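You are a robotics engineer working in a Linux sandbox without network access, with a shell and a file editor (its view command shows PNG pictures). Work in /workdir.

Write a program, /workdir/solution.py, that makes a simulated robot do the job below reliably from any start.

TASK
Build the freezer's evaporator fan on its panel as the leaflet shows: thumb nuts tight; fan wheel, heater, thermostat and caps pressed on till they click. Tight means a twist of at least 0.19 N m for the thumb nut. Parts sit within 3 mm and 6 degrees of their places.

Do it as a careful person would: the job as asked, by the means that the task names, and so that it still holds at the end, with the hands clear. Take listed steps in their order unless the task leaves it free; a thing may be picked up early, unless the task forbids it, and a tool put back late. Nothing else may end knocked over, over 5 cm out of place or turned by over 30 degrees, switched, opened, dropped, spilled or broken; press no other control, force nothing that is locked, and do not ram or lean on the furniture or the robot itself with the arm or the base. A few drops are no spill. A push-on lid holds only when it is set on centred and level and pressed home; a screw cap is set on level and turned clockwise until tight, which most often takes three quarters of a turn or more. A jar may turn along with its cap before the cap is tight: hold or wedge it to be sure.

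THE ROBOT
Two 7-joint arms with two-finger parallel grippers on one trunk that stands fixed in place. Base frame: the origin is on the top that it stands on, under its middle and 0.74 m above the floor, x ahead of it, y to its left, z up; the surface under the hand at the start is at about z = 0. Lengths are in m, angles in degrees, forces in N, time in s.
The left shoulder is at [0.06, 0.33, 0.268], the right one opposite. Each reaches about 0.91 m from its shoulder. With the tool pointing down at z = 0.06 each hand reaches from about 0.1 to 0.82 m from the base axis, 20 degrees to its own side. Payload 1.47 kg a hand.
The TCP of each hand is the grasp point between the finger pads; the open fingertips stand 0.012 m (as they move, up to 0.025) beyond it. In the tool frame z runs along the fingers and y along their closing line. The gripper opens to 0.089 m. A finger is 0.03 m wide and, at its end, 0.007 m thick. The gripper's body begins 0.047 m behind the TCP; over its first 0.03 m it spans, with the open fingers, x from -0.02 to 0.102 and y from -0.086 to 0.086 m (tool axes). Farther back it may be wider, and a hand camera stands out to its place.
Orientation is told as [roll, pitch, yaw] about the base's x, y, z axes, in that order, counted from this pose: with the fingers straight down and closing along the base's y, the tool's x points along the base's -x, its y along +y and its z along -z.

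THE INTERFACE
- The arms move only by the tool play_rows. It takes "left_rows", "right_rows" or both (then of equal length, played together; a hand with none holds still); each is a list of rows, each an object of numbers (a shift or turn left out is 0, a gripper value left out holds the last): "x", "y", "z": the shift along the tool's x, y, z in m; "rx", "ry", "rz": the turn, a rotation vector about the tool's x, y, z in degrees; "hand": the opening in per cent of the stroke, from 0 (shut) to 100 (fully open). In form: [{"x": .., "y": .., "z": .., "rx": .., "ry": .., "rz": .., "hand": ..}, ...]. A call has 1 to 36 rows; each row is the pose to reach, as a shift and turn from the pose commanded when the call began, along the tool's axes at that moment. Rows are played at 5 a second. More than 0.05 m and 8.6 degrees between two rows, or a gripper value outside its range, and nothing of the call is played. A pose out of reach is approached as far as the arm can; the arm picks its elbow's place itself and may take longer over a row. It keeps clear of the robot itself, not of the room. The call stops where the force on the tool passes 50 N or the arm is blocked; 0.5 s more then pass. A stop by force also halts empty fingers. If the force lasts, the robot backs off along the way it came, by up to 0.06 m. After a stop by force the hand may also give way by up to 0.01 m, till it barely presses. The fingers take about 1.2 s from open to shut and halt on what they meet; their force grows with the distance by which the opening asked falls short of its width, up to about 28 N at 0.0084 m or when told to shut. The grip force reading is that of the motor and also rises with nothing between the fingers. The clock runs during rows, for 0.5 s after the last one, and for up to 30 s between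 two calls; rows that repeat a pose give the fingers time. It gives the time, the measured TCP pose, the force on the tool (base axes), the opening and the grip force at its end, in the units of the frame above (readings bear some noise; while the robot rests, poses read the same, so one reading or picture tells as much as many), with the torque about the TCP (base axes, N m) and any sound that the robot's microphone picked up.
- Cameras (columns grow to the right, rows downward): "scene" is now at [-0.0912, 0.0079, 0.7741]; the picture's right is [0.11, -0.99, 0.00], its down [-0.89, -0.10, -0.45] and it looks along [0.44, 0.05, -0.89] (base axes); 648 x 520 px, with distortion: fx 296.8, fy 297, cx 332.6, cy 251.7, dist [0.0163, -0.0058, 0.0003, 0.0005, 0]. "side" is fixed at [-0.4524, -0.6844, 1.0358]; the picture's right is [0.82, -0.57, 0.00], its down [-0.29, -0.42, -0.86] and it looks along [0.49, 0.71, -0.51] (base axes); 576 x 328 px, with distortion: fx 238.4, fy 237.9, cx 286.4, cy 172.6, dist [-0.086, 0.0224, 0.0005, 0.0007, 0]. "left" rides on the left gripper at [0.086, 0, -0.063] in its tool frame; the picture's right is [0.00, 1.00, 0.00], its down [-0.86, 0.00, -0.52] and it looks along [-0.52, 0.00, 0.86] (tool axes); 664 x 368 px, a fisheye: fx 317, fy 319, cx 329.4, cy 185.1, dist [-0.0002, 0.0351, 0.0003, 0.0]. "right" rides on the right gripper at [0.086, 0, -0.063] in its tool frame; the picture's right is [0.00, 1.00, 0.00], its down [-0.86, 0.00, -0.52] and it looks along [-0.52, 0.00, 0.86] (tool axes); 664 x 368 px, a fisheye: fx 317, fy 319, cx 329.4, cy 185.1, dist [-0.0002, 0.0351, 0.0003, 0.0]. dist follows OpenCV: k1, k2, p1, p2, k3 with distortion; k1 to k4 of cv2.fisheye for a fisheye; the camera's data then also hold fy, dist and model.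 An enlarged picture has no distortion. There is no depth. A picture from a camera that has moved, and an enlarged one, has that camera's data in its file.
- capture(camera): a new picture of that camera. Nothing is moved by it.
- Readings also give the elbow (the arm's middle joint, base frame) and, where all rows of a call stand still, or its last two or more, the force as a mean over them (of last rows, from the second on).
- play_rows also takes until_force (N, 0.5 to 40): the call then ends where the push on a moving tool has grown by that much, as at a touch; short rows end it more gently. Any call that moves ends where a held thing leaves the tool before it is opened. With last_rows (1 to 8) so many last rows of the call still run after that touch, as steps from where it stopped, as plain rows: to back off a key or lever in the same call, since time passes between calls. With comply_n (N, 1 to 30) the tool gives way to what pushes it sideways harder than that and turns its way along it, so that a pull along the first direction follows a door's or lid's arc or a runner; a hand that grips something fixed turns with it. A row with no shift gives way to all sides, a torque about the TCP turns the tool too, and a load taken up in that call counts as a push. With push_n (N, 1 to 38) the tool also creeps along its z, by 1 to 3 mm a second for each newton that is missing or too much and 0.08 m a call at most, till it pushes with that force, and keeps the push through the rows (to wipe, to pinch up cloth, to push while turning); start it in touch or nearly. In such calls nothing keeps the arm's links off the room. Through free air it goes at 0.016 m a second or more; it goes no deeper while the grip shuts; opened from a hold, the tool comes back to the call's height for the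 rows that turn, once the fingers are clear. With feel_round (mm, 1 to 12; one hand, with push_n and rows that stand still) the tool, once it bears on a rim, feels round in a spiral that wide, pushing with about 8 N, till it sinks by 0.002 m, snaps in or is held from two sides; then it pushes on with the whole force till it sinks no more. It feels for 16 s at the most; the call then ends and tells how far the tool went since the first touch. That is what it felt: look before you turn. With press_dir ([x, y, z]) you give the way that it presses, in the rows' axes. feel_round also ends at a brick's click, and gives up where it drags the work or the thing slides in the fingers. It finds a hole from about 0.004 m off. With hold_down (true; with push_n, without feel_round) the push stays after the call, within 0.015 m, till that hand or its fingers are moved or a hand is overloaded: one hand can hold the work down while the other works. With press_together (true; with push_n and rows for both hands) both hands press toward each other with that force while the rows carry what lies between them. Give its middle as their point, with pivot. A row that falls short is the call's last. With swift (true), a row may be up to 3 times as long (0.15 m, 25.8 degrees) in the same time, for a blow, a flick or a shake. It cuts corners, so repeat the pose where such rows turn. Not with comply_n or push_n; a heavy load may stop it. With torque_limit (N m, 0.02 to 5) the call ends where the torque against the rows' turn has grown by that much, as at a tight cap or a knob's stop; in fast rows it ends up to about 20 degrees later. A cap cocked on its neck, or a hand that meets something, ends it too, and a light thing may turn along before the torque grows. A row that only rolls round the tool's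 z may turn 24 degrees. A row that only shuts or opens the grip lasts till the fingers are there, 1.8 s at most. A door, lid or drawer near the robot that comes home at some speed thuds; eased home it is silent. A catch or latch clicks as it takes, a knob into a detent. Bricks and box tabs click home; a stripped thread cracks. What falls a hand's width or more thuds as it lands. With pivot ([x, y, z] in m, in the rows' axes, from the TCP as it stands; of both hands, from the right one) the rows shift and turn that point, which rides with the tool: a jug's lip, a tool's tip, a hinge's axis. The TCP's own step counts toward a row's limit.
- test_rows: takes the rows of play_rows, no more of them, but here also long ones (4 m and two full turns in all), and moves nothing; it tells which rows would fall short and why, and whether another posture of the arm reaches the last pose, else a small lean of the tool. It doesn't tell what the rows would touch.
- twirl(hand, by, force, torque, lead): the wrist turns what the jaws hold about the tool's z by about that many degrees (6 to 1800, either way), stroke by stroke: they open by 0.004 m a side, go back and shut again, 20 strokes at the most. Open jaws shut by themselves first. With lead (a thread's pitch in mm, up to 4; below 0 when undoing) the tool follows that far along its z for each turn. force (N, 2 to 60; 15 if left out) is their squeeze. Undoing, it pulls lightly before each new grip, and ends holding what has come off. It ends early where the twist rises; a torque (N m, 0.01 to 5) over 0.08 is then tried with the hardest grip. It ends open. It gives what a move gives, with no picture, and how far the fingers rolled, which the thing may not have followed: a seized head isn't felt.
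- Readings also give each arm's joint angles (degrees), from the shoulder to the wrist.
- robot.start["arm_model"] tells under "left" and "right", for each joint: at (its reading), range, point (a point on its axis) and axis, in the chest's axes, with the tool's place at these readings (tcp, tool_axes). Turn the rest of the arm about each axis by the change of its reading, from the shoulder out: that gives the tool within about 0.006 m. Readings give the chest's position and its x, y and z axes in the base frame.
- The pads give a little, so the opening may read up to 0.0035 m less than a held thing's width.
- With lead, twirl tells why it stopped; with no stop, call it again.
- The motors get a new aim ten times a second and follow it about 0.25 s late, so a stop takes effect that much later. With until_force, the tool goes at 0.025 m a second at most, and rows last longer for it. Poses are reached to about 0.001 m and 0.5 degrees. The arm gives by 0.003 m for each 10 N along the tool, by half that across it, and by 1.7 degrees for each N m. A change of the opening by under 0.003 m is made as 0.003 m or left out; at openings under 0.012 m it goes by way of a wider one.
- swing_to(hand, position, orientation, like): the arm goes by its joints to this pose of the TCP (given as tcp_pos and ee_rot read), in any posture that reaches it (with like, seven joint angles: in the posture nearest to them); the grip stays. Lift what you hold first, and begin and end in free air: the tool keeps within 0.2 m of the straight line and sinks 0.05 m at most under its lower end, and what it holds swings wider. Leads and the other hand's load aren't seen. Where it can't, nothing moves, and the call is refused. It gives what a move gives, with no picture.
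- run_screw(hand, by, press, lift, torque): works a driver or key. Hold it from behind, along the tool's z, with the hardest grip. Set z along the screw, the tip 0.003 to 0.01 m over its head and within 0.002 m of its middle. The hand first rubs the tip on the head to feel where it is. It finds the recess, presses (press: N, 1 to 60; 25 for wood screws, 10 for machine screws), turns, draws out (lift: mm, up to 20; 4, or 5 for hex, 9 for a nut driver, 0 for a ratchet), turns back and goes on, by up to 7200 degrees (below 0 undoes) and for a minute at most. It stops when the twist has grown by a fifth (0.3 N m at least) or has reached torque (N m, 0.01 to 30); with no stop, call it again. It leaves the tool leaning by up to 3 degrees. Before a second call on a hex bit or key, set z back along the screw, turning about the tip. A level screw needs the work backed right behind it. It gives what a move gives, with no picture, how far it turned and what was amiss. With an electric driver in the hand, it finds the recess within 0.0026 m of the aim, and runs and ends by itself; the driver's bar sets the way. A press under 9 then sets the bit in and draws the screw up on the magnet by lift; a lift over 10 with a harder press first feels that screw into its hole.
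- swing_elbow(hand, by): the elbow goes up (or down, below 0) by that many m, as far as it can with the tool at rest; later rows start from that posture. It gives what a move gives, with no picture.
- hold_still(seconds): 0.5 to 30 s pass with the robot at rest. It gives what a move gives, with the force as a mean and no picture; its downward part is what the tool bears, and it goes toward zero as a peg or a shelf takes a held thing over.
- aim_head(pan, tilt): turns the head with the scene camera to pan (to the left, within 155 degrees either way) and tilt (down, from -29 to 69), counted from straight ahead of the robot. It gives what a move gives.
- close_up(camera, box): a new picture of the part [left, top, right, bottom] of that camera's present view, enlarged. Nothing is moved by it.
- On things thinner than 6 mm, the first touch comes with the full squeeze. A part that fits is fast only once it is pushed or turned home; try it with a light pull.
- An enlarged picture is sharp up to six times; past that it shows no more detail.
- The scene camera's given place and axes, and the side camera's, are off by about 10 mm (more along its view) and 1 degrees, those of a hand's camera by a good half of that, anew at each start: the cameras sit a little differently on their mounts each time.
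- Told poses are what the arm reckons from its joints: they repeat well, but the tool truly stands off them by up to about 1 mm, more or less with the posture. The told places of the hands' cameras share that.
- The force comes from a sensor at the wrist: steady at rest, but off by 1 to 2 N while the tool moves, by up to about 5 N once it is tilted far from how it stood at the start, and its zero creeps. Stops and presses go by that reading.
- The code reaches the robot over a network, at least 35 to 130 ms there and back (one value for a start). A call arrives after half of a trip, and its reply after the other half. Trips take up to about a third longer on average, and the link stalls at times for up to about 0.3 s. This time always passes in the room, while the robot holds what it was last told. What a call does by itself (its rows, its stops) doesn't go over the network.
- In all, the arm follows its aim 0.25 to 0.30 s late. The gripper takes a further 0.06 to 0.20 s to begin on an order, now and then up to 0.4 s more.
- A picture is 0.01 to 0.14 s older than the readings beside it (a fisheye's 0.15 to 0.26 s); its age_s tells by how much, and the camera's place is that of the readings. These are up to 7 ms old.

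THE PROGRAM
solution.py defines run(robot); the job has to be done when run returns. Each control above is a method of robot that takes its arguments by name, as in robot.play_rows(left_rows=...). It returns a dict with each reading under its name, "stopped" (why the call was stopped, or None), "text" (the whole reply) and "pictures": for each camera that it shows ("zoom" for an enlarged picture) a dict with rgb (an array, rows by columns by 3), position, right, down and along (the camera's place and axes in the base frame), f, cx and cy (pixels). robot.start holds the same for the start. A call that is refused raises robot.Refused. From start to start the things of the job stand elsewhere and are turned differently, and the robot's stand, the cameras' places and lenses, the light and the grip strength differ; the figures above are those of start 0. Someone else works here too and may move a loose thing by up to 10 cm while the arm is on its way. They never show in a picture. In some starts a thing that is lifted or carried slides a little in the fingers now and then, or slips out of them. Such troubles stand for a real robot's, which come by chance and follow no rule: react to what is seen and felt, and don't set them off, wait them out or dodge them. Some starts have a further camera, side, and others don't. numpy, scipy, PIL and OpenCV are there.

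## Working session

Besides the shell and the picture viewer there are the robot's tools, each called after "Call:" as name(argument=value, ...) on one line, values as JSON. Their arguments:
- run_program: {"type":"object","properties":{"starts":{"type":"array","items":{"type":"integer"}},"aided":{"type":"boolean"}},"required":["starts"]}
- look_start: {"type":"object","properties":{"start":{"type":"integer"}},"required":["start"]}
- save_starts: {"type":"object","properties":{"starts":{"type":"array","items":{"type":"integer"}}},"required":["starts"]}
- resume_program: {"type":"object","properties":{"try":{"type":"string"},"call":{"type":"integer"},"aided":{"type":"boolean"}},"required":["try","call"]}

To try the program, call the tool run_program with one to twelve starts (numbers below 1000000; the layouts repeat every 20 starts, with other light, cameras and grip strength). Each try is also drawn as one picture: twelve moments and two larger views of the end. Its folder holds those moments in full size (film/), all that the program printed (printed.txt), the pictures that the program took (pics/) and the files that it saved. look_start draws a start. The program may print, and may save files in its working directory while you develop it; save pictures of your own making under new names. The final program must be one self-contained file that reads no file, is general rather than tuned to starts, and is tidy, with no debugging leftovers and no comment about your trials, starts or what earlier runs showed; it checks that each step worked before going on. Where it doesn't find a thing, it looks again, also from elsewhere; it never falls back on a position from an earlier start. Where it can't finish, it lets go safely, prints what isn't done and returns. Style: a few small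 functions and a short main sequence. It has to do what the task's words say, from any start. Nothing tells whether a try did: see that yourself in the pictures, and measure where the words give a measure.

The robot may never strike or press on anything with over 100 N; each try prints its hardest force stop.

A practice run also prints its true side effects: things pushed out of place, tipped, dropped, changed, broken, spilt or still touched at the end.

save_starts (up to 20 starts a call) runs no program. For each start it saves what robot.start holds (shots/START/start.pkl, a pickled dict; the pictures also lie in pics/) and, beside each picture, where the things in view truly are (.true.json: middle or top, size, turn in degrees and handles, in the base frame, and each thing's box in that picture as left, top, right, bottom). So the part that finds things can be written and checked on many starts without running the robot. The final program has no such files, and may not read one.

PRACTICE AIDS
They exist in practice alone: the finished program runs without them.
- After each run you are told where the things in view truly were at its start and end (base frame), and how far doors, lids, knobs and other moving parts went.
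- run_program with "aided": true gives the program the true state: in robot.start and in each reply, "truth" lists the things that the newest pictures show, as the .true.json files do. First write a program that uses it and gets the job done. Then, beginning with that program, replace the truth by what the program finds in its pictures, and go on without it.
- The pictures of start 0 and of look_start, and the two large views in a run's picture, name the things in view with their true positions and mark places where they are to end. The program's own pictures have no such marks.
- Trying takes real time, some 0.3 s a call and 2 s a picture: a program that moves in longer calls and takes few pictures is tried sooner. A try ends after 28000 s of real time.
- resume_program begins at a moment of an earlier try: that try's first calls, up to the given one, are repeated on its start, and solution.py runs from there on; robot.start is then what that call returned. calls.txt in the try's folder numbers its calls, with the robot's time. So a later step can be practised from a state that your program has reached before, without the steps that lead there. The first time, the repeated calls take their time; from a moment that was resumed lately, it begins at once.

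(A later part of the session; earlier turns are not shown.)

```bash
cd /workdir; cat src/a_geometry.py src/b_vision.py
```

```text
"""Builds the evaporator fan on its panel, step by step as the leaflet shows.

All lengths in this file are in mm and all angles in degrees; poses are 4x4 matrices.
Things are found by fitting the edges of simple solid models to the hand cameras' pictures.
"""
import time
from collections import namedtuple
from dataclasses import dataclass

import cv2
import numpy as np
from scipy.optimize import least_squares
from scipy.spatial.transform import Rotation


class Trouble(Exception):
    """The job can't go on."""


class Setback(Trouble):
    """This go at a step has failed."""


# ---------------------------------------------------------------- poses

def pose(at=(0, 0, 0), turn=(0, 0, 0)):
    """The pose with this place and this rotation vector."""
    T = np.eye(4)
    T[:3, :3] = Rotation.from_rotvec(np.array(turn, float), degrees=True).as_matrix()
    T[:3, 3] = at
    return T


def upright(x=0, y=0, z=0, yaw=0):
    return pose((x, y, z), (0, 0, yaw))


def inverse(T):
    return np.linalg.inv(T)


def moved(T, points):
    return np.asarray(points, float) @ T[:3, :3].T + T[:3, 3]


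def raised(T, by):
    return pose((0, 0, by)) @ T


def as_vector(T):
    """Shift and rotation vector of a pose, as six numbers."""
    return np.r_[T[:3, 3], Rotation.from_matrix(T[:3, :3]).as_rotvec(degrees=True)]


def yaw_of(T):
    return np.degrees(np.arctan2(T[1, 0], T[0, 0]))


def tilt_of(T):
    return np.degrees(np.arccos(np.clip(T[2, 2], -1, 1)))


def wrapped(angle, period=360):
    return (angle + period / 2) % period - period / 2


def apart(A, B):
    return np.linalg.norm(A[:3, 3] - B[:3, 3])


def unit(v):
    return v / np.maximum(np.linalg.norm(v, axis=-1, keepdims=True), 1e-9)


# ---------------------------------------------------------------- solid models

class Shape:
    """Upright cylinders (x, y, r, z0, z1; with a top radius after them, cones) and boxes
    (x0, x1, y0, y1, z0, z1), with further edges that are circles (x, y, r, z), lines (from, to) or
    wire hoops (r, z, wire radius). Bulk is cylinders and boxes that only hide and obstruct."""

    def __init__(self, cylinders=(), boxes=(), circles=(), lines=(), hoops=(), bulk=()):
        self.cones = [(*c, c[2])[:6] for c in cylinders]
        self.cylinders = [(x, y, min(r0, r1), z0, z1) for x, y, r0, z0, z1, r1 in self.cones]
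        self.cylinders += [b for b in bulk if len(b) == 5]
        self.boxes = list(boxes) + [b for b in bulk if len(b) == 6]
        self.circles, self.hoops = list(circles), list(hoops)
        for x, y, r0, z0, z1, r1 in self.cones:
            self.circles += [(x, y, r0, z0), (x, y, r1, z1)]
        self.lines = list(lines)
        for x0, x1, y0, y1, z0, z1 in boxes:
            ring = [(x0, y0), (x1, y0), (x1, y1), (x0, y1)]
            for a, b in zip(ring, ring[1:] + ring[:1]):
                self.lines += [((*a, z0), (*b, z0)), ((*a, z1), (*b, z1)), ((*a, z0), (*a, z1))]

    def edges(self, eye, step):
        """Points along the edges and outlines seen from eye, with the edges' directions."""
        lines, points, directions = list(self.lines), [], []
        for x, y, r0, z0, z1, r1 in self.cones:
            grazing = (r0 + (r1 - r0) * (eye[2] - z0) / (z1 - z0)) / max(np.hypot(eye[0] - x, eye[1] - y), 0.01)
            for side in (-1, 1) if abs(grazing) < 1 else ():
                a = np.arctan2(eye[1] - y, eye[0] - x) + side * np.arccos(grazing)
                lines.append([(x + r * np.cos(a), y + r * np.sin(a), z) for r, z in ((r0, z0), (r1, z1))])
        for a, b in np.array(lines, float).reshape(-1, 2, 3):
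            n = int(np.linalg.norm(b - a) / step + 0.37) + 1
            points.append(a + np.outer((np.arange(n) + 0.5) / n, b - a))
            directions.append(np.tile(unit(b - a), (n, 1)))
        wires = [(0, 0, r, z, side * wire) for r, z, wire in self.hoops for side in (-1, 1)]
        for x, y, r, z, wire in [(*circle, 0) for circle in self.circles] + wires:
            a = np.linspace(0, 2 * np.pi, int(6.3 * r / step) + 6, endpoint=False)
            ring = np.c_[x + r * np.cos(a), y + r * np.sin(a), np.full_like(a, z)]
            directions.append(np.c_[-np.sin(a), np.cos(a), np.zeros_like(a)])
            points.append(ring + wire * unit(np.cross(directions[-1], eye - ring)) if wire else ring)
        return np.vstack(points), np.vstack(directions)

    def hides(self, points, eye, grow):
        """Which points lie behind a solid, grown by so much all round."""
        ray = eye - points
        ray[np.abs(ray) < 1e-6] = 1e-6
        hidden = np.zeros(len(points), bool)
        for box in self.boxes:
            low, high = np.array(box[::2]) - grow, np.array(box[1::2]) + grow
            t0, t1 = (low - points) / ray, (high - points) / ray
            hidden |= np.minimum(np.maximum(t0, t1).min(1), 1) > np.maximum(np.minimum(t0, t1).max(1), 0)
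        flat = (ray[:, :2] ** 2).sum(1)
        for x, y, r, z0, z1 in self.cylinders:
            offset = points[:, :2] - (x, y)
            mid = -(offset * ray[:, :2]).sum(1) / flat
            half = np.sqrt(np.maximum(mid ** 2 - ((offset ** 2).sum(1) - (r + grow) ** 2) / flat, 0))
            t0, t1 = (z0 - grow - points[:, 2]) / ray[:, 2], (z1 + grow - points[:, 2]) / ray[:, 2]
            enter = np.maximum(np.maximum(mid - half, np.minimum(t0, t1)), 0)
            hidden |= np.minimum(np.minimum(mid + half, np.maximum(t0, t1)), 1) > enter
        return hidden

    def distances(self, points):
        """How near the points come to each of its solids (below 0: inside it)."""
        gaps = [np.maximum(np.array(b[::2]) - points, points - np.array(b[1::2])) for b in self.boxes]
        gaps += [np.c_[np.hypot(points[:, 0] - x, points[:, 1] - y) - r,
                       np.maximum(z0 - points[:, 2], points[:, 2] - z1)] for x, y, r, z0, z1 in self.cylinders]
        return np.array([(np.linalg.norm(np.maximum(gap, 0), axis=1) + np.minimum(gap.max(1), 0)).min() for gap in gaps])


class Lying(Shape):
    """A shape whose cylinders lie along y instead of standing."""
    SWAP = [0, 2, 1]

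    def edges(self, eye, step):
        return tuple(a[:, self.SWAP] for a in super().edges(eye[self.SWAP], step))

    def hides(self, points, eye, grow):
        return super().hides(points[:, self.SWAP], eye[self.SWAP], grow)

    def distances(self, points):
        return super().distances(points[:, self.SWAP])


# ---------------------------------------------------------------- pictures

Fit = namedtuple("Fit", "pose share count information")


def merit(found):
    """Edge points that were found speak for a fit, those that weren't against it."""
    return found.count * (found.share - 0.3)


class View:
    """An undistorted picture, the camera's pose, and the (shape, pose) pairs that block its sight."""

    def __init__(self, picture, camera, blockers=()):
        self.rgb = picture["rgb"].astype(np.float32)
        self.lens = np.array([[picture["f"], 0, picture["cx"]], [0, picture["f"], picture["cy"]], [0, 0, 1]])
        self.camera, self.blockers, self.maps = camera, list(blockers), {}
        smooth = cv2.GaussianBlur(16 * np.sqrt(self.rgb + 8), (0, 0), 1.1)
        self.slopes = [cv2.Sobel(smooth, -1, dx, 1 - dx, scale=1 / 8) for dx in (1, 0)]
        self.grain = max(0.25, float(np.median(np.linalg.norm(self.slopes[0], axis=2))))

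    def project(self, points):
        seen = moved(inverse(self.camera), points) @ self.lens.T
        return seen[:, :2] / np.maximum(seen[:, 2:], 1), seen[:, 2]

    def shows(self, points, others=(), grow=0.6):
        pixels, depth = self.project(points)
        shown = (depth > 20) & (pixels > 4).all(1) & (pixels < np.array(self.rgb.shape[1::-1]) - 5).all(1)
        for shape, T in [*self.blockers, *others]:
            if shown.any():
                back = inverse(T)
                shown[shown] = ~shape.hides(moved(back, points[shown]), moved(back, self.camera[:3, 3]), grow)
        return shown

    def edges(self, shape, T, step, others=()):
        """The shape's visible edge points: base frame places, pixels, and normals in the picture."""
        eye = moved(inverse(T), self.camera[:3, 3])
        points, directions = shape.edges(eye, step)
        open_ = ~shape.hides(points, eye, -0.2)
        points, directions = moved(T, points[open_]), directions[open_] @ T[:3, :3].T
        shown = self.shows(points, others)
        points, directions = points[shown], directions[shown]
        pixels = self.project(points)[0]
        along = unit(self.project(points + 0.1 * directions)[0] - pixels)
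        return points, pixels, np.c_[-along[:, 1], along[:, 0]]

    def nearest_edges(self, pixels, normals, reach):
        """For each pixel: how far along its normal the likeliest edge lies, and how strong it is."""
        steps = np.arange(-np.ceil(reach) - 1, np.ceil(reach) + 2)
        along = np.c_[normals[:, 1], -normals[:, 0]]
        spots = pixels[:, None] + steps[None, :, None] * normals[:, None]
        sx, sy = (sum(sample(s, spots + k * along[:, None]) for k in (-1.5, 0, 1.5)) / 3 for s in self.slopes)
        nx, ny = normals[:, 0, None, None], normals[:, 1, None, None]
        across = np.linalg.norm(sx * nx + sy * ny, axis=2)
        strength = (across - 1.5 * np.linalg.norm(sx * ny - sy * nx, axis=2))[:, 1:-1] / self.grain
        peak = (across[:, 1:-1] >= across[:, :-2]) & (across[:, 1:-1] > across[:, 2:]) & (strength > 2)
        worth = peak * np.log1p(np.maximum(strength, 0)) * np.exp(-0.7 * (steps[1:-1] / reach) ** 2)
        rows, best = np.arange(len(pixels)), worth.argmax(1)
        a, b, c = (across[rows, best + k] for k in range(3))
        offset = steps[best + 1] + np.clip(0.5 * (a - c) / np.minimum(a - 2 * b + c, -1e-6), -0.5, 0.5)
        return offset, strength[rows, best] * peak[rows, best]

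    def edge_maps(self, width):
        """For each of twelve directions, a picture of where such edges are, spread by width pixels."""
        if width not in self.maps:
            self.maps[width] = []
            for a in np.arange(12) * np.pi / 12:
                c, s = float(np.cos(a)), float(np.sin(a))
                across = np.linalg.norm(self.slopes[0] * c + self.slopes[1] * s, axis=2)
                along = np.linalg.norm(self.slopes[1] * c - self.slopes[0] * s, axis=2)
                edge = np.clip(((across - 2 * along) / self.grain - 1.5) / 5, 0, 1)
                self.maps[width].append(cv2.blur(cv2.dilate(edge, np.ones((width, width), np.uint8)), (width, width)))
        return self.maps[width]

    def colour(self, points):
        return np.median(sample(self.rgb, self.project(points)[0][None])[0], axis=0)


def sample(image, pixels):
    return cv2.remap(image, pixels.astype(np.float32), None, cv2.INTER_LINEAR)


def fit(views, shape, start, slack, reach=3.0, others=(), frame=None):
    """Moves a shape from the pose start till its edges lie on those of the pictures.

    slack is how far it may well shift along and turn about the axes of frame (six numbers);
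    reach is how far edges are looked for at first. share tells how much of the outline was found."""
    frame = pose(start[:3, 3]) if frame is None else frame
    T, prior = start, np.diag(1 / np.square(np.array(slack, float)))
    for narrowing in (1, 1, 0.7, 0.5, 0.35, 0.25, 0.15, 0.1, 0, 0):
        slopes, errors, weights, hits = [], [], [], []
        for view in views:
            scale = view.lens[0, 0] / apart(view.camera, T)
            points, pixels, normals = view.edges(shape, T, 6 / scale, others)
            if len(points) < 4:
                continue
            span = max(2.5, reach * scale * narrowing)
            offset, strength = view.nearest_edges(pixels, normals, span)
            shifts = [((view.project(points + 0.01 * axis)[0] - pixels) * normals).sum(1) / 0.01 for axis in frame[:3, :3].T]
            pull = np.array(shifts).T
            slopes.append(np.c_[pull, np.radians(np.cross(moved(inverse(frame), points), pull))])
            errors.append(offset)
            weights.append(np.minimum(strength / 8, 1) / (1 + (offset / (0.35 * span)) ** 2) / (0.6 * span) ** 2)
            hits.append((strength > 0) & (np.abs(offset) < max(1.3, 0.3 * scale)))
        if not slopes:
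            return Fit(T, 0.0, 0, prior)
        J, e, w, hit = np.vstack(slopes), np.concatenate(errors), np.concatenate(weights), np.concatenate(hits)
        so_far = as_vector(inverse(frame) @ T @ inverse(start) @ frame)
        information = J.T @ (J * w[:, None]) + prior
        total = so_far + np.linalg.solve(information, J.T @ (w * e) - prior @ so_far)
        T = frame @ pose(total[:3], total[3:]) @ inverse(frame) @ start
    return Fit(T, float(hit.mean()), len(hit), information)


def search(view, shape, stance, middle, radius, yaws, cell, others=(), most=4):
    """Slides a shape, held in the pose stance, over the table; returns the best (score, pose) pairs."""
    scale = view.lens[0, 0] / apart(view.camera, upright(*middle) @ stance)
    maps = view.edge_maps(2 * int(max(1, 0.7 * cell * scale)) + 1)
    n = int(radius / cell) + 1
    camera = view.lens @ inverse(view.camera)[:3]
    best, best_yaw = np.zeros((2, 2 * n + 1, 2 * n + 1), np.float32)
    for yaw in yaws:
        T = upright(*middle, 0, yaw) @ stance
        eye = moved(inverse(T), view.camera[:3, 3])
        points, directions = shape.edges(eye, max(2, cell))
        keep = np.flatnonzero(~shape.hides(points, eye, -0.2))
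        for other, place in others:
            keep = keep[~other.hides(moved(inverse(place), points[keep]), moved(inverse(place), eye), 0)]
        keep = keep[np.linspace(0, len(keep) - 1, min(len(keep), 120)).astype(int)]
        points = moved(T, points[keep])
        along = view.project(points + 0.1 * directions[keep] @ T[:3, :3].T)[0] - view.project(points)[0]
        bins = np.round(np.arctan2(along[:, 0], -along[:, 1]) / np.pi * 12).astype(int) % 12
        score, warp = np.zeros_like(best), np.c_[camera[:, :2] * cell, np.zeros(3)]
        for warp[:, 2], b in zip((points - (n * cell, n * cell, 0)) @ camera[:, :3].T + camera[:, 3], bins):
            score += cv2.warpPerspective(maps[b], warp, score.shape, flags=cv2.WARP_INVERSE_MAP)
        score /= len(points)
        best_yaw[score > best] = yaw
        best = np.maximum(best, score)
    rows, cols = np.nonzero((best >= cv2.dilate(best, np.ones((7, 7), np.uint8))) & (best > 0.2))
    order = np.argsort(-best[rows, cols])[:most]
    return [(best[r, c], upright(middle[0] + (c - n) * cell, middle[1] + (r - n) * cell, 0, best_yaw[r, c]) @ stance)
            for r, c in zip(rows[order], cols[order])]
```

```bash
cd /workdir; cat src/c_parts.py src/d_hand.py
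```

```text
# ---------------------------------------------------------------- the panel and its parts

# The panel's frame lies under the fan's axis; its x points to the heater, its y to the motor's coil.
PILLARS = [(x, y) for x in (-64, 64) for y in (-64, 64)]
STUDS = [(-46, 0), (46, 0)]
SIDES = (-1, 1)
PLATE = (-89, 199, -94.3, 94.3, 1.4, 11.4)


def panel_shape(with_outline):
    def strip(x, y0, y1, z0, z1):
        return [((x, y0, z0), (x, y0, z1)), ((x, y0, z1), (x, y1, z1)), ((x, y1, z1), (x, y1, z0))]

    guides = [line for s in SIDES for line in strip(30.9 * s, 31, 44.9, 12, 39.5)]
    clips = [line for a in SIDES for b in SIDES for line in strip(127 + 10.3 * a, 61.1 * b, 70.9 * b, 13.4, 31.9)]
    return Shape(
        cylinders=[(*p, 7.37, 12, 116, 5.93) for p in PILLARS] + [(*p, 3, 116, 142.8) for p in PILLARS]
        + [(*p, 3, 12, 86.9) for p in STUDS] + [(0, 0, 16, 12, 17.1), (171, 30, 14.5, 12, 19.8)],
        boxes=[(-26, 26, 30.1, 45.9, 12, 25.2), (119.2, 134.8, 76.2, 79.9, 12, 28.6),
               (119.2, 134.8, -79.9, -76.2, 12, 28.6)] + [PLATE] * with_outline,
        circles=[(0, 0, 12.55, 17.1), (171, 30, 10.3, 19.8)] + [(*p, 1.65, 145) for p in PILLARS]
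        + [(*p, 1.95, 88.3) for p in STUDS],
        lines=guides + clips,
        bulk=[PLATE, (25.5, 30.5, 31.5, 44.5, 11, 36), (-30.5, -25.5, 31.5, 44.5, 11, 36),
              (118, 136, 61.5, 71, 11, 25), (118, 136, -71, -61.5, 11, 25)])


def tube(radius, height, bore):
    return Shape([(0, 0, radius, 0, height)], circles=[(0, 0, bore, height)])


def nut_shape():
    corners = [(12.93 * np.cos(a), 12.93 * np.sin(a)) for a in np.radians(range(0, 361, 30))]
    lines = [((*a, z), (*b, z)) for a, b in zip(corners, corners[1:]) for z in (4, 14)]
    return Shape(circles=[(0, 0, 3.3, 14)], lines=lines, bulk=[(0, 0, 12.6, 4, 14)])


def wheel_shape():
    outline = [(11.8, -25.7, 3), (35, -35.6, 3), (44, -35.9, 3)] + [(50, 32.8 * k, 10 + 7 * k) for k in np.linspace(-1, 1, 7)]
    outline += [(44, 35.9, 17), (35, 35.6, 17), (11.8, 25.7, 17)]
    blades = [[moved(upright(yaw=a + blade), (r, 0, z)) for r, a, z in outline] for blade in range(0, 360, 90)]
    return Shape([(0, 0, 11.8, 16, 29)], lines=[line for b in blades for line in zip(b, b[1:])], bulk=[(0, 0, 49, 0, 2.5)])


PANEL, PANEL_DETAILS = panel_shape(True), panel_shape(False)


@dataclass(eq=False)
class Part:
    name: str
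    shape: Shape
    colour: str
    patch: tuple          # radius and height of a circle that has this colour
    size: float           # the radius that takes it all in
    width: float          # between the fingers
    tips: tuple           # where the fingertips go
    period: int = 0       # the turn after which it looks the same; 0 if round
    round_grip: bool = True   # else the fingers close along its y, or its x if that is its width
    rest: float = 0       # how high its origin is over the surface that it waits on
    across: int = 0       # the tool's turn against it where the grip isn't round
    squeeze: float = 0    # the opening that is asked to hold it; rubber is held lightly


SPACER = Part("spacer", tube(7, 56, 3.5), "white", (5.3, 56), 7, 14, (0, 0, 32))
BUSH = Part("bush", tube(12, 14, 4.85), "black", (8.5, 14), 12, 24, (0, 0, 6), squeeze=21.4)
NUT = Part("thumb nut", nut_shape(), "gold", (8, 14), 13, 25.5, (0, 0, 3), 30)
GROMMET = Part("grommet", tube(8, 12, 3.5), "red", (5.8, 12), 8, 16, (0, 0, 2), squeeze=13.6)
CAP = Part("cap", Shape([(0, 0, 7.5, 0, 16), (0, 0, 7.4, 16, 19, 4.5)]), "white", (2.5, 19), 7.5, 15, (0, 0, 3))
THERMOSTAT = Part("thermostat", Shape([(0, 0, 9.95, 0, 7.5), (0, 0, 11.4, 7.5, 19.5)]), "orange", (6, 20), 11.5, 23, (0, 0, 9.5))
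WHEEL = Part("fan wheel", wheel_shape(), "white", (6, 30), 50, 23.6, (0, 0, 19), 90)
GUARD = Part("guard", Shape([(0, 0, 15.1, 0, 16)] + [(*p, 8, 0, 4) for p in PILLARS], circles=[(*p, 3.7, 4) for p in PILLARS],
                            hoops=[(r, 4.5, 1.25) for r in (29.4, 43.4, 57.4)]), "black", (8, 16), 99, 30, (0, 0, 7), 90)
STRAP = Part("strap", Shape(boxes=[(-57.85, 57.85, -11.9, 11.9, -0.4, 9)], circles=[(0, 0, 4.4, 9)] + [(*p, 3.65, 9) for p in STUDS]),
             "blue", (8, 9), 59, 24, (0, 0, 2), 180, False)
HEATER = Part("heater", Lying([(0, 0, 6.1, -58, 58), (0, 0, 6.9, 58, 74.7), (0, 0, 6.9, -74.7, -58)]),
              "tan", (2.5, 5.5), 75, 12, (0, 0, -5), 180, False, rest=7, across=90)
MOTOR = Part("motor", Shape([(0, 0, 16, 33, 37, 12), (0, 0, 4.5, 37, 46), (0, 0, 2.45, 47, 89.5)],
                            [(-24, 24, -22, 24.3, 13.5, 32.8), (17, 23.9, 24.3, 45.8, 13.3, 32.7), (-23.9, -17, 24.3, 45.8, 13.3, 32.7),
                             (15, 17, 24.5, 50, 9.2, 36.8), (-17, -15, 24.5, 50, 9.2, 36.8)],
                            bulk=[(-15, 15, 26, 47, 11, 35), (0, 0, 12, 9, 13), (0, 0, 4.5, 0, 9)]),
             "any", (8, 37), 55, 4.9, (0, 0, 54), 360, False, rest=3)

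COLOURS = {
    "any": lambda r, g, b: True,
    "white": lambda r, g, b: min(r, g, b) > 0.72 * max(r, g, b) and g > 70,
    "black": lambda r, g, b: min(r, g, b) > 0.6 * max(r, g, b) - 8,
    "gold": lambda r, g, b: b < 0.75 * g and 0.7 * g < r < 1.5 * g,
    "red": lambda r, g, b: r > 1.4 * max(g, b),
    "orange": lambda r, g, b: r > 1.1 * g > 1.2 * b,
    "blue": lambda r, g, b: b > 1.25 * r and b > 1.1 * g,
    "tan": lambda r, g, b: r > 0.95 * b,
}

# The leaflet's steps: a part, its seat on the panel, the height at which it has to be lined up with it,
# what makes it fast, and the height of the motor's shaft if it has to get over that first.
Step = namedtuple("Step", "part seat entry hold shaft", defaults=["nothing", 0])
STEPS = [
    *[Step(SPACER, upright(*p, 12), 88.3) for p in STUDS],
    Step(BUSH, upright(0, 0, 12), 17, "ring"),
    Step(MOTOR, upright(0, 0, 17), 26),
    Step(BUSH, upright(0, 0, 54), 63, shaft=108),
    Step(STRAP, upright(0, 0, 68), 88.3, shaft=108),
    *[Step(NUT, upright(*p, 77), 88.3, "thread") for p in STUDS],
    Step(WHEEL, upright(0, 0, 93), 108, "click"),
    Step(THERMOSTAT, upright(171, 30, 13), 21, "click"),
    Step(HEATER, upright(127, 0, 27.5), 38, "click"),
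    *[Step(GROMMET, upright(*p, 116), 145) for p in PILLARS],
    Step(GUARD, upright(0, 0, 129.3), 145),
    *[Step(CAP, upright(*p, 133.1), 145, "click") for p in PILLARS],
]


# ---------------------------------------------------------------- the arms

CARRY = 245   # the TCP's height when it travels
DOWN = np.diag([-1.0, 1, -1, 1])   # the tool's axes with the fingers straight down
MOUNT = np.array([[0, -0.8562, -0.5166, 86], [1, 0, 0, 0], [0, -0.5166, 0.8562, -64], [0, 0, 0, 1]])
LINKS = [(0, 0, 0), (0, 0, 293), (52.5, 0, 0), (-77.4, 0, 342.5), (0, 0, 0), (-76, 0, 97), (0, 0, 149.8)]
WRIST_STAGES = [(0, 40), (50, 20), (100, 17), (145, 10), (160, -30)]
JOINT_RANGE = np.array([[-168, 168], [-109, 111], [-168, 168], [4, 176], [-168, 168], [-88, 171], [-168, 168]])


def finger_length(gap):
    """How far the fingertips stand beyond the TCP."""
    return np.sqrt(55 ** 2 - (gap / 2 - 9) ** 2) - 30


def gripper(gap):
    """The gripper's bulk in the tool frame."""
    g, tip = gap / 2, finger_length(gap)
    finger = [(-15, 15, g, g + thick, tip - upper, tip - lower)
              for lower, upper, thick in ((0, 10, 9), (10, 28, 15), (28, 44, 22), (44, 56, 29), (56, 100, max(41, 55 - g)))]
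    other = [(x0, x1, -y1, -y0, z0, z1) for x0, x1, y0, y1, z0, z1 in finger]
    body = [(-22, 22, -48, 48, -75, -48), (-50, 38, -45, 45, -125, -75), (38, 70, -12, 12, -100, -70), (70, 102, -14, 14, -85, -48)]
    return finger + other + body


def tool_pose(side, joints):
    T = pose((60, 330 * side, 268))
    for k, (angle, link) in enumerate(zip(joints, LINKS)):
        T = T @ pose(turn=(0, angle, 0) if k % 2 else (0, 0, -side * angle)) @ pose(link)
    return T @ upright(yaw=180)


def postures(side, T, flipped):
    """Joint angles that give the tool pose T, with the wrist on the shoulder's side of the tool or, flipped, beyond it."""
    def about_y(a):
        return pose(turn=(0, np.degrees(a), 0))[:3, :3]

    upper, fore = np.array([52.5, 0, 293]), np.array([-77.4, 0, 342.5])
    shoulder, axis = np.array([60, 330 * side, 268]), T[:3, 2]
    outward = (T[:3, 3] - shoulder) * (1, 1, 0)
    if flipped and np.linalg.norm(outward) > 300:
        return []
    outward = unit(outward - axis * (outward @ axis))
    offset = -0.866 * outward + 0.5 * side * np.cross(outward, axis) if flipped else outward
    span = T[:3, 3] - 246.8 * axis - 76 * offset - shoulder
    bend = (span @ span - upper @ upper - fore @ fore) / (2 * np.linalg.norm(upper) * np.linalg.norm(fore))
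    q4 = np.arccos(np.clip(bend, -1, 1)) + np.arctan2(upper[0], upper[2]) - np.arctan2(fore[0], fore[2])
    local = about_y(-q4) @ upper + fore
    cosine = local[2] / np.hypot(span @ axis, span @ offset)
    if max(abs(bend), abs(cosine)) >= 1:
        return []
    found, R6 = [], np.c_[-offset, np.cross(offset, axis), axis]
    for elbow in SIDES:
        a = np.arctan2(span @ offset, span @ axis) + elbow * np.arccos(cosine)
        forearm = np.cos(a) * axis + np.sin(a) * offset
        normal = (span - local[2] * forearm) / local[0]
        R4 = np.c_[normal, np.cross(forearm, normal), forearm]
        R3, M, N = R4 @ about_y(-q4), R4.T @ R6, R6.T @ T[:3, :3]
        for s in SIDES:
            q = np.degrees([np.arctan2(s * R3[1, 2], s * R3[0, 2]), s * np.arccos(np.clip(R3[2, 2], -1, 1)),
                            np.arctan2(s * R3[2, 1], -s * R3[2, 0]), q4, np.arctan2(-M[0, 1], M[1, 1]),
                            np.arctan2(-M[2, 0], M[2, 2]), np.arctan2(-N[1, 0], -N[0, 0])])
            q[::2] *= -side
            if np.all(q > JOINT_RANGE[:, 0]) and np.all(q < JOINT_RANGE[:, 1]):
                found.append(q)
    return sorted(found, key=lambda q: abs(q[2]))


class Hand:
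    """One arm with its gripper and camera."""

    def __init__(self, robot, name):
        self.robot, self.name, self.side = robot, name, 1 if name == "left" else -1
        self.reply, self.mount = robot.start, MOUNT
        self.part = self.held = None   # what it holds, and that part's pose in the tool frame
        self.aim, self.parked = self.pose, False   # the pose that was last commanded
        self.bias, self.gauged, self.origin, self.clicked = np.eye(4), None, None, False

    def call(self, control, **arguments):
        """Runs a control; returns why it was stopped, or None."""
        self.reply = getattr(self.robot, control)(**arguments)
        self.listen(self.reply)
        if self.part and self.gap < self.part.width / 2:
            self.part, self.aim = None, self.pose
            raise Setback("the part slipped out of the fingers")
        return self.reply["stopped"]

    def listen(self, reply):
        self.clicked |= "snap" in reply["text"] or "click" in reply["text"]
        return reply

    def read(self, key):
        return np.array(self.reply[f"{self.name}_{key}"])

    @property
    def pose(self):
        turn = Rotation.from_euler("xyz", self.read("ee_rot"), degrees=True)
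        return pose(1000 * self.read("tcp_pos"), turn.as_rotvec(degrees=True)) @ DOWN

    @property
    def gap(self):
        return 1000 * float(self.read("finger_gap"))

    @property
    def flipped(self):
        return abs(self.read("joint angles")[4]) > 100

    def reach(self, T):
        """How far a pose is from this arm's shoulder, seen from above."""
        return np.hypot(T[0, 3] - 60, T[1, 3] - 330 * self.side)

    def rows(self, goal, step=40.0):
        way = as_vector(inverse(self.aim) @ goal)
        n = min(35, int(max(np.linalg.norm(way[:3]) / step, np.linalg.norm(way[3:5]) / 6, abs(way[5]) / 6)) + 1)
        way[:3] /= 1000
        rows = [dict(zip(("x", "y", "z", "rx", "ry", "rz"), (way * min(k, n) / n).tolist())) for k in range(1, n + 2)]
        return {f"{self.name}_rows": rows}

    def move(self, goal, step=40.0, **options):
        stopped = self.call("play_rows", **self.rows(goal, step), **options)
        self.aim = self.pose if stopped or "push_n" in options else goal
        return stopped

    def lift(self, by, step=40.0, **options):
        return self.move(raised(self.aim, by), step, **options)

    def work(self, control, **arguments):
        """Runs a control that moves the tool by itself; returns why it was stopped, or None."""
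        stopped = self.call(control, **arguments)
        self.aim = self.pose
        return stopped

    def can_move(self, goal):
        return "short" not in self.robot.test_rows(**self.rows(goal))["text"]

    def open(self, gap):
        for _ in range(3):
            if not self.call("play_rows", **{f"{self.name}_rows": [{"hand": min(100.0, gap / 0.889)}]}):
                return
            self.aim = self.pose

    def swing_to(self, goal, joints):
        turn = Rotation.from_matrix((goal @ DOWN)[:3, :3]).as_euler("xyz", degrees=True)
        try:
            self.call("swing_to", hand=self.name, position=(goal[:3, 3] / 1000).tolist(), orientation=turn.tolist(),
                      like=[float(q) for q in joints])
        except self.robot.Refused:
            return False
        self.aim, self.parked = goal if apart(self.pose, goal) < 2 else self.pose, False
        return apart(self.pose, goal) < 5

    def change_sides(self):
        """Takes the wrist to the tool's other side, with the arm drawn in and the hand raised."""
        for roll, pitch in WRIST_STAGES[::-1 if self.flipped else 1]:
            joints = (0, -60, 0, 150, roll, pitch, 0)
            self.swing_to(tool_pose(self.side, joints), joints)

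    def swing(self, goal, flipped=False):
        """Goes to a pose through free air; tells whether it got there."""
        options = postures(self.side, goal, flipped)
        if options and flipped != self.flipped:
            self.change_sides()
        if not options or flipped != self.flipped:
            return False
        return self.swing_to(goal, options[0]) or self.can_move(goal) and not self.move(goal)

    def look(self, middle=None, size=None):
        """An enlarged picture of so many mm round a point, or of as much as one takes in."""
        time.sleep(0.2)
        camera, centre, half = self.pose @ self.mount, np.array([329.4, 185.1]), 184
        if middle is not None:
            p = moved(inverse(camera), middle)
            centre = centre + 318 * np.arctan2(np.hypot(*p[:2]), p[2]) * unit(p[:2])
            half = np.clip(318 * np.arctan(size / 2 / np.linalg.norm(p)), 50, 184)
        centre = np.clip(centre, half, np.array([664, 368]) - half)
        box = [int(v) for v in np.r_[centre - half, centre + half]]
        picture = self.listen(self.robot.close_up(camera=self.name, box=box))["pictures"]["zoom"]
        gap = max(self.gap, self.part.width) if self.part else self.gap
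        return View(picture, camera, [(Shape(bulk=gripper(gap)[:10]), self.pose)])
```

```bash
cd /workdir; cat src/e_bench.py src/g_main.py
```

```text
# ---------------------------------------------------------------- finding things

TRAY = 4   # the height of the trays' floors
TILES = np.array([(x, y) for x in range(100, 600, 90) for y in range(-630, 700, 90)])
LOOKOUTS = [(330, 330, 90), (330, -230, 270), (330, 460, 90), (330, -110, 270), (330, 200, 90), (330, -360, 270),
            (420, 330, 180), (420, -260, 180), (300, 420, 270), (300, -330, 90), (330, 60, 90), (330, 60, 270)]


@dataclass(eq=False)
class Thing:
    part: Part
    pose: np.ndarray
    tries: int = 0


class Bench:
    """What is known of the work: the panel's pose, the steps done, and the loose parts."""

    def __init__(self):
        self.panel, self.done, self.loose = None, [], []

    def mounted(self):
        return [(step.part.shape, self.panel @ step.seat) for step in self.done]

    def solids(self, but=None):
        loose = [(thing.part.shape, thing.pose) for thing in self.loose if thing is not but]
        return [(PANEL, self.panel)] + self.mounted() + loose

    def known(self, part):
        return [thing for thing in self.loose if thing.part is part]

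    def missing(self):
        """The kinds of parts of which fewer are known than are still needed."""
        needed = [step.part for step in STEPS[len(self.done):]]
        return [part for part in dict.fromkeys(needed) if len(self.known(part)) < needed.count(part)]


def level(T):
    return upright(*T[:2, 3], 0, yaw_of(T))


def fit_panel(view, bench, start, rough, others=()):
    """The panel's pose in a picture, or None if it isn't near start."""
    def others_at(T):
        return [(step.part.shape, T @ step.seat) for step in bench.done] + list(others)

    if rough:
        start = fit([view], PANEL, level(start), (8, 8, rough, 0.5, 0.5, 3), 6, others_at(start)).pose
    found = fit([view], PANEL_DETAILS, start, (1.5, 1.5, 1, 0.25, 0.25, 0.5), 1.5, others_at(start), raised(start, 80))
    return found.pose if found.share > 0.45 and found.count > 80 else None


def search_panel(view, bench, middle, radius, others=()):
    mounted = [(step.part.shape, step.seat) for step in bench.done]
    for _, start in search(view, PANEL, np.eye(4), middle, radius, range(0, 360, 3), 4, mounted):
        found = fit_panel(view, bench, start, 4, others)
        if found is not None:
            return found


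def hover(hand, x, y, z=CARRY, prefer=180):
    """Brings the hand over a place, with its camera turned about the way that is preferred."""
    yaws = sorted(range(0, 360, 15), key=lambda yaw: abs(wrapped(yaw - prefer)))
    return any(hand.swing(upright(x, y, z, yaw) @ DOWN) for yaw in yaws)


def find_panel(hand, bench):
    for x, y, yaw in ((310, 70, 90), (310, 70, 270), (310, 170, 180), (310, -30, 180), (400, 70, 90), (240, 70, 270)):
        if hover(hand, x, y, 320, yaw):
            found = search_panel(hand.look(), bench, (x, y), 220)
            if found is not None:
                bench.panel = found
                return
    raise Trouble("the panel was not found")


def solve_mount(seen, panel):
    """The camera's mount and the panel's pose that best explain pairs of a tool pose and the panel's pose to the camera."""
    def solution(v):
        return pose(v[:3], v[3:6]) @ MOUNT, level(panel) @ pose((*v[6:8], 0), v[8:])

    def errors(v):
        mount, place = solution(v)
        wrong = [as_vector(inverse(place @ upright(z=80)) @ tool @ mount @ T @ upright(z=80)) for tool, T in seen]
        return np.r_[(np.array(wrong) / (0.2, 0.2, 0.3, 0.08, 0.08, 0.08)).ravel(), v[:6] / (5, 5, 5, 0.6, 0.6, 0.6)]

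    return solution(least_squares(errors, np.zeros(11), loss="soft_l1").x)


def calibrate(hand, bench):
    """Finds how the camera sits on the hand, from pictures of the panel while the wrist turns."""
    x, y = bench.panel[:2, 3]
    outward, shots = np.degrees(np.arctan2(y - 330 * hand.side, x - 60)), []
    for turn in (45, 135, 225, 315):
        goal = upright(x, y, CARRY, outward + turn) @ DOWN
        hand.move(goal) if shots else hand.swing(goal)
        shots.append((hand.pose, hand.look()))
    for _ in range(4):
        seen = []
        for tool, view in shots:
            view.camera = tool @ hand.mount
            found = fit_panel(view, bench, bench.panel, 4)
            found = search_panel(view, bench, (x, y), 130) if found is None else found
            if found is not None:
                seen.append((tool, inverse(view.camera) @ found))
        if len(seen) < 2:
            raise Trouble("the panel could not be measured")
        hand.mount, bench.panel = solve_mount(seen, bench.panel)


def has_colour(view, part, T):
    radius, height = part.patch
    a = np.arange(12) * np.pi / 6
    return COLOURS[part.colour](*view.colour(moved(T, np.c_[radius * np.cos(a), radius * np.sin(a), 0 * a + height])))


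def share_in_sight(view, part, T, others):
    """How much of a part's outline the picture would show."""
    eye = moved(inverse(T), view.camera[:3, 3])
    points = part.shape.edges(eye, 3)[0]
    return view.shows(moved(T, points[~part.shape.hides(points, eye, -0.2)]), others).mean()


def fit_part(views, part, starts, slack, reach, others, frame=None):
    """The best fit of a part from any of these starts; slack leaves out the turn about its axis."""
    if part is NUT:
        starts = [start @ upright(yaw=turn) for start in starts for turn in (0, 10, 20)]
    turn = 170 / part.size if part.period else 0.01
    return max((fit(views, part.shape, start, (*slack, turn), reach, others, frame) for start in starts), key=merit)


def fit_loose(view, part, start, others, slack=3.0, least=0.55):
    """The pose of a loose part near start, or None if the picture doesn't show it there."""
    found = fit_part([view], part, [start], (slack, slack, 1.5, 0.1, 0.1), slack, others)
    if found.share > least and found.count > 15 and has_colour(view, part, found.pose):
        return found.pose


def overlaps(part, T, solids):
    points = part.shape.edges(np.array([0, 0, 500.0]), 4)[0]
    points = moved(T, np.vstack([points] + [points * (0.5, 0.5, 0) + (0, 0, z) for z in (1, 2.5, 4)]))
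    return any(shape.distances(moved(inverse(place), points)).min() < -1.2 for shape, place in solids)


def survey(hand, bench):
    """Brings the list of loose parts up to date with what the hand's camera sees."""
    view, middle = hand.look(), hand.pose[:2, 3]
    for thing in list(bench.loose):
        others = bench.solids(but=thing)
        if np.hypot(*(thing.pose[:2, 3] - middle)) < 150 and share_in_sight(view, thing.part, thing.pose, others) > 0.6:
            found = fit_loose(view, thing.part, thing.pose, others)
            if found is None:
                bench.loose.remove(thing)
            else:
                thing.pose = found
    pixels = view.project(np.c_[TILES, np.zeros(len(TILES))])[0] / view.rgb.shape[1::-1]
    tiles = TILES[(np.abs(pixels - 0.5) < 0.6).all(1) & (np.hypot(*(TILES - middle).T) < 230)]
    for part in sorted(bench.missing(), key=lambda part: -part.size):
        cell = 3 if part.size > 40 else 1.5
        yaws = np.arange(0, part.period or 1, 110 * cell / part.size)
        guesses = [guess for tile in tiles for guess in search(view, part.shape, upright(z=TRAY + part.rest), tile, 46, yaws, cell)]
        for score, start in sorted(guesses, key=lambda guess: -guess[0])[:12]:
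            if part in bench.missing() and score > 0.3 and not overlaps(part, start, bench.solids()):
                found = fit_loose(view, part, start, bench.solids(), least=0.65)
                if found is not None and not overlaps(part, found, bench.solids()):
                    if share_in_sight(view, part, found, bench.solids()) > 0.6:
                        bench.loose.append(Thing(part, found))


# ---------------------------------------------------------------- the job

def park(hand):
    if not hand.parked:
        withdraw(hand)
        hand.parked = hover(hand, 240, 520 * hand.side, 300)


def call_up(hands, hand):
    """Gets the other arm out of this one's way."""
    park(next(other for other in hands if other is not hand))
    return hand


def get_ready(hands, bench):
    left, right = hands
    find_panel(call_up(hands, right), bench)
    for hand in (right, left):
        calibrate(call_up(hands, hand), bench)
        x, y, yaw = next(place for place in LOOKOUTS if place[1] * hand.side > 0)
        hover(hand, x, y, CARRY, yaw)
        survey(hand, bench)


def locate(hands, bench, part):
    """A loose part of this kind, the one that is easiest to get at; looks round till one is known."""
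    def awkwardness(thing):
        solids = obstacles(bench, thing)
        return 30 * thing.tries + min(crowding(thing.pose @ grip, part.width + OPENING, solids) for grip in grips(part, (0,)))

    for x, y, yaw in sorted(LOOKOUTS, key=lambda place: hands[place[1] < 100].parked):
        if not bench.known(part) and hover(call_up(hands, hands[y < 100]), x, y, CARRY, yaw):
            survey(hands[y < 100], bench)
    if not bench.known(part):
        raise Trouble(f"no {part.name} was found")
    return min(bench.known(part), key=awkwardness)


def attempt(hand, bench, step, action):
    """Tells whether an action that ends over the step's seat has got the step done."""
    try:
        finish(hand, bench, step, action())
        return True
    except Setback as setback:
        print(f"{step.part.name}: {setback}")
        clear(hand, bench)
        return False


def do_step(hands, bench, step):
    def fetch_and_put_on():
        take(hand, bench, thing)
        return put_on(hand, bench, step)

    for _ in range(8):
        thing = locate(hands, bench, step.part)
        hand = call_up(hands, min(hands, key=lambda hand: max(hand.reach(thing.pose), hand.reach(bench.panel @ step.seat))))
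        thing.tries += 1
        hand.gauged = None
        if attempt(hand, bench, step, fetch_and_put_on):
            return
        if step.part in bench.missing():
            survey(hand, bench)
        if step.part in bench.missing() and hand.gauged and attempt(hand, bench, step, lambda: visit(hand, bench, step)):
            return
    raise Trouble(f"the {step.part.name} could not be put on")


def clear(hand, bench):
    """Gets the hand up and empty."""
    try:
        withdraw(hand)
        if hand.part:
            put_back(hand, bench)
    except Setback:
        withdraw(hand)


def run(robot):
    hands, bench = [Hand(robot, "left"), Hand(robot, "right")], Bench()
    try:
        get_ready(hands, bench)
        for step in STEPS:
            do_step(hands, bench, step)
        print("The fan is built.")
    except (Trouble, robot.Refused) as trouble:
        print(f"Stopped: {trouble}. Not put on:", ", ".join(step.part.name for step in STEPS[len(bench.done):]))
    for hand in hands:
        clear(hand, bench)
        park(hand)
```

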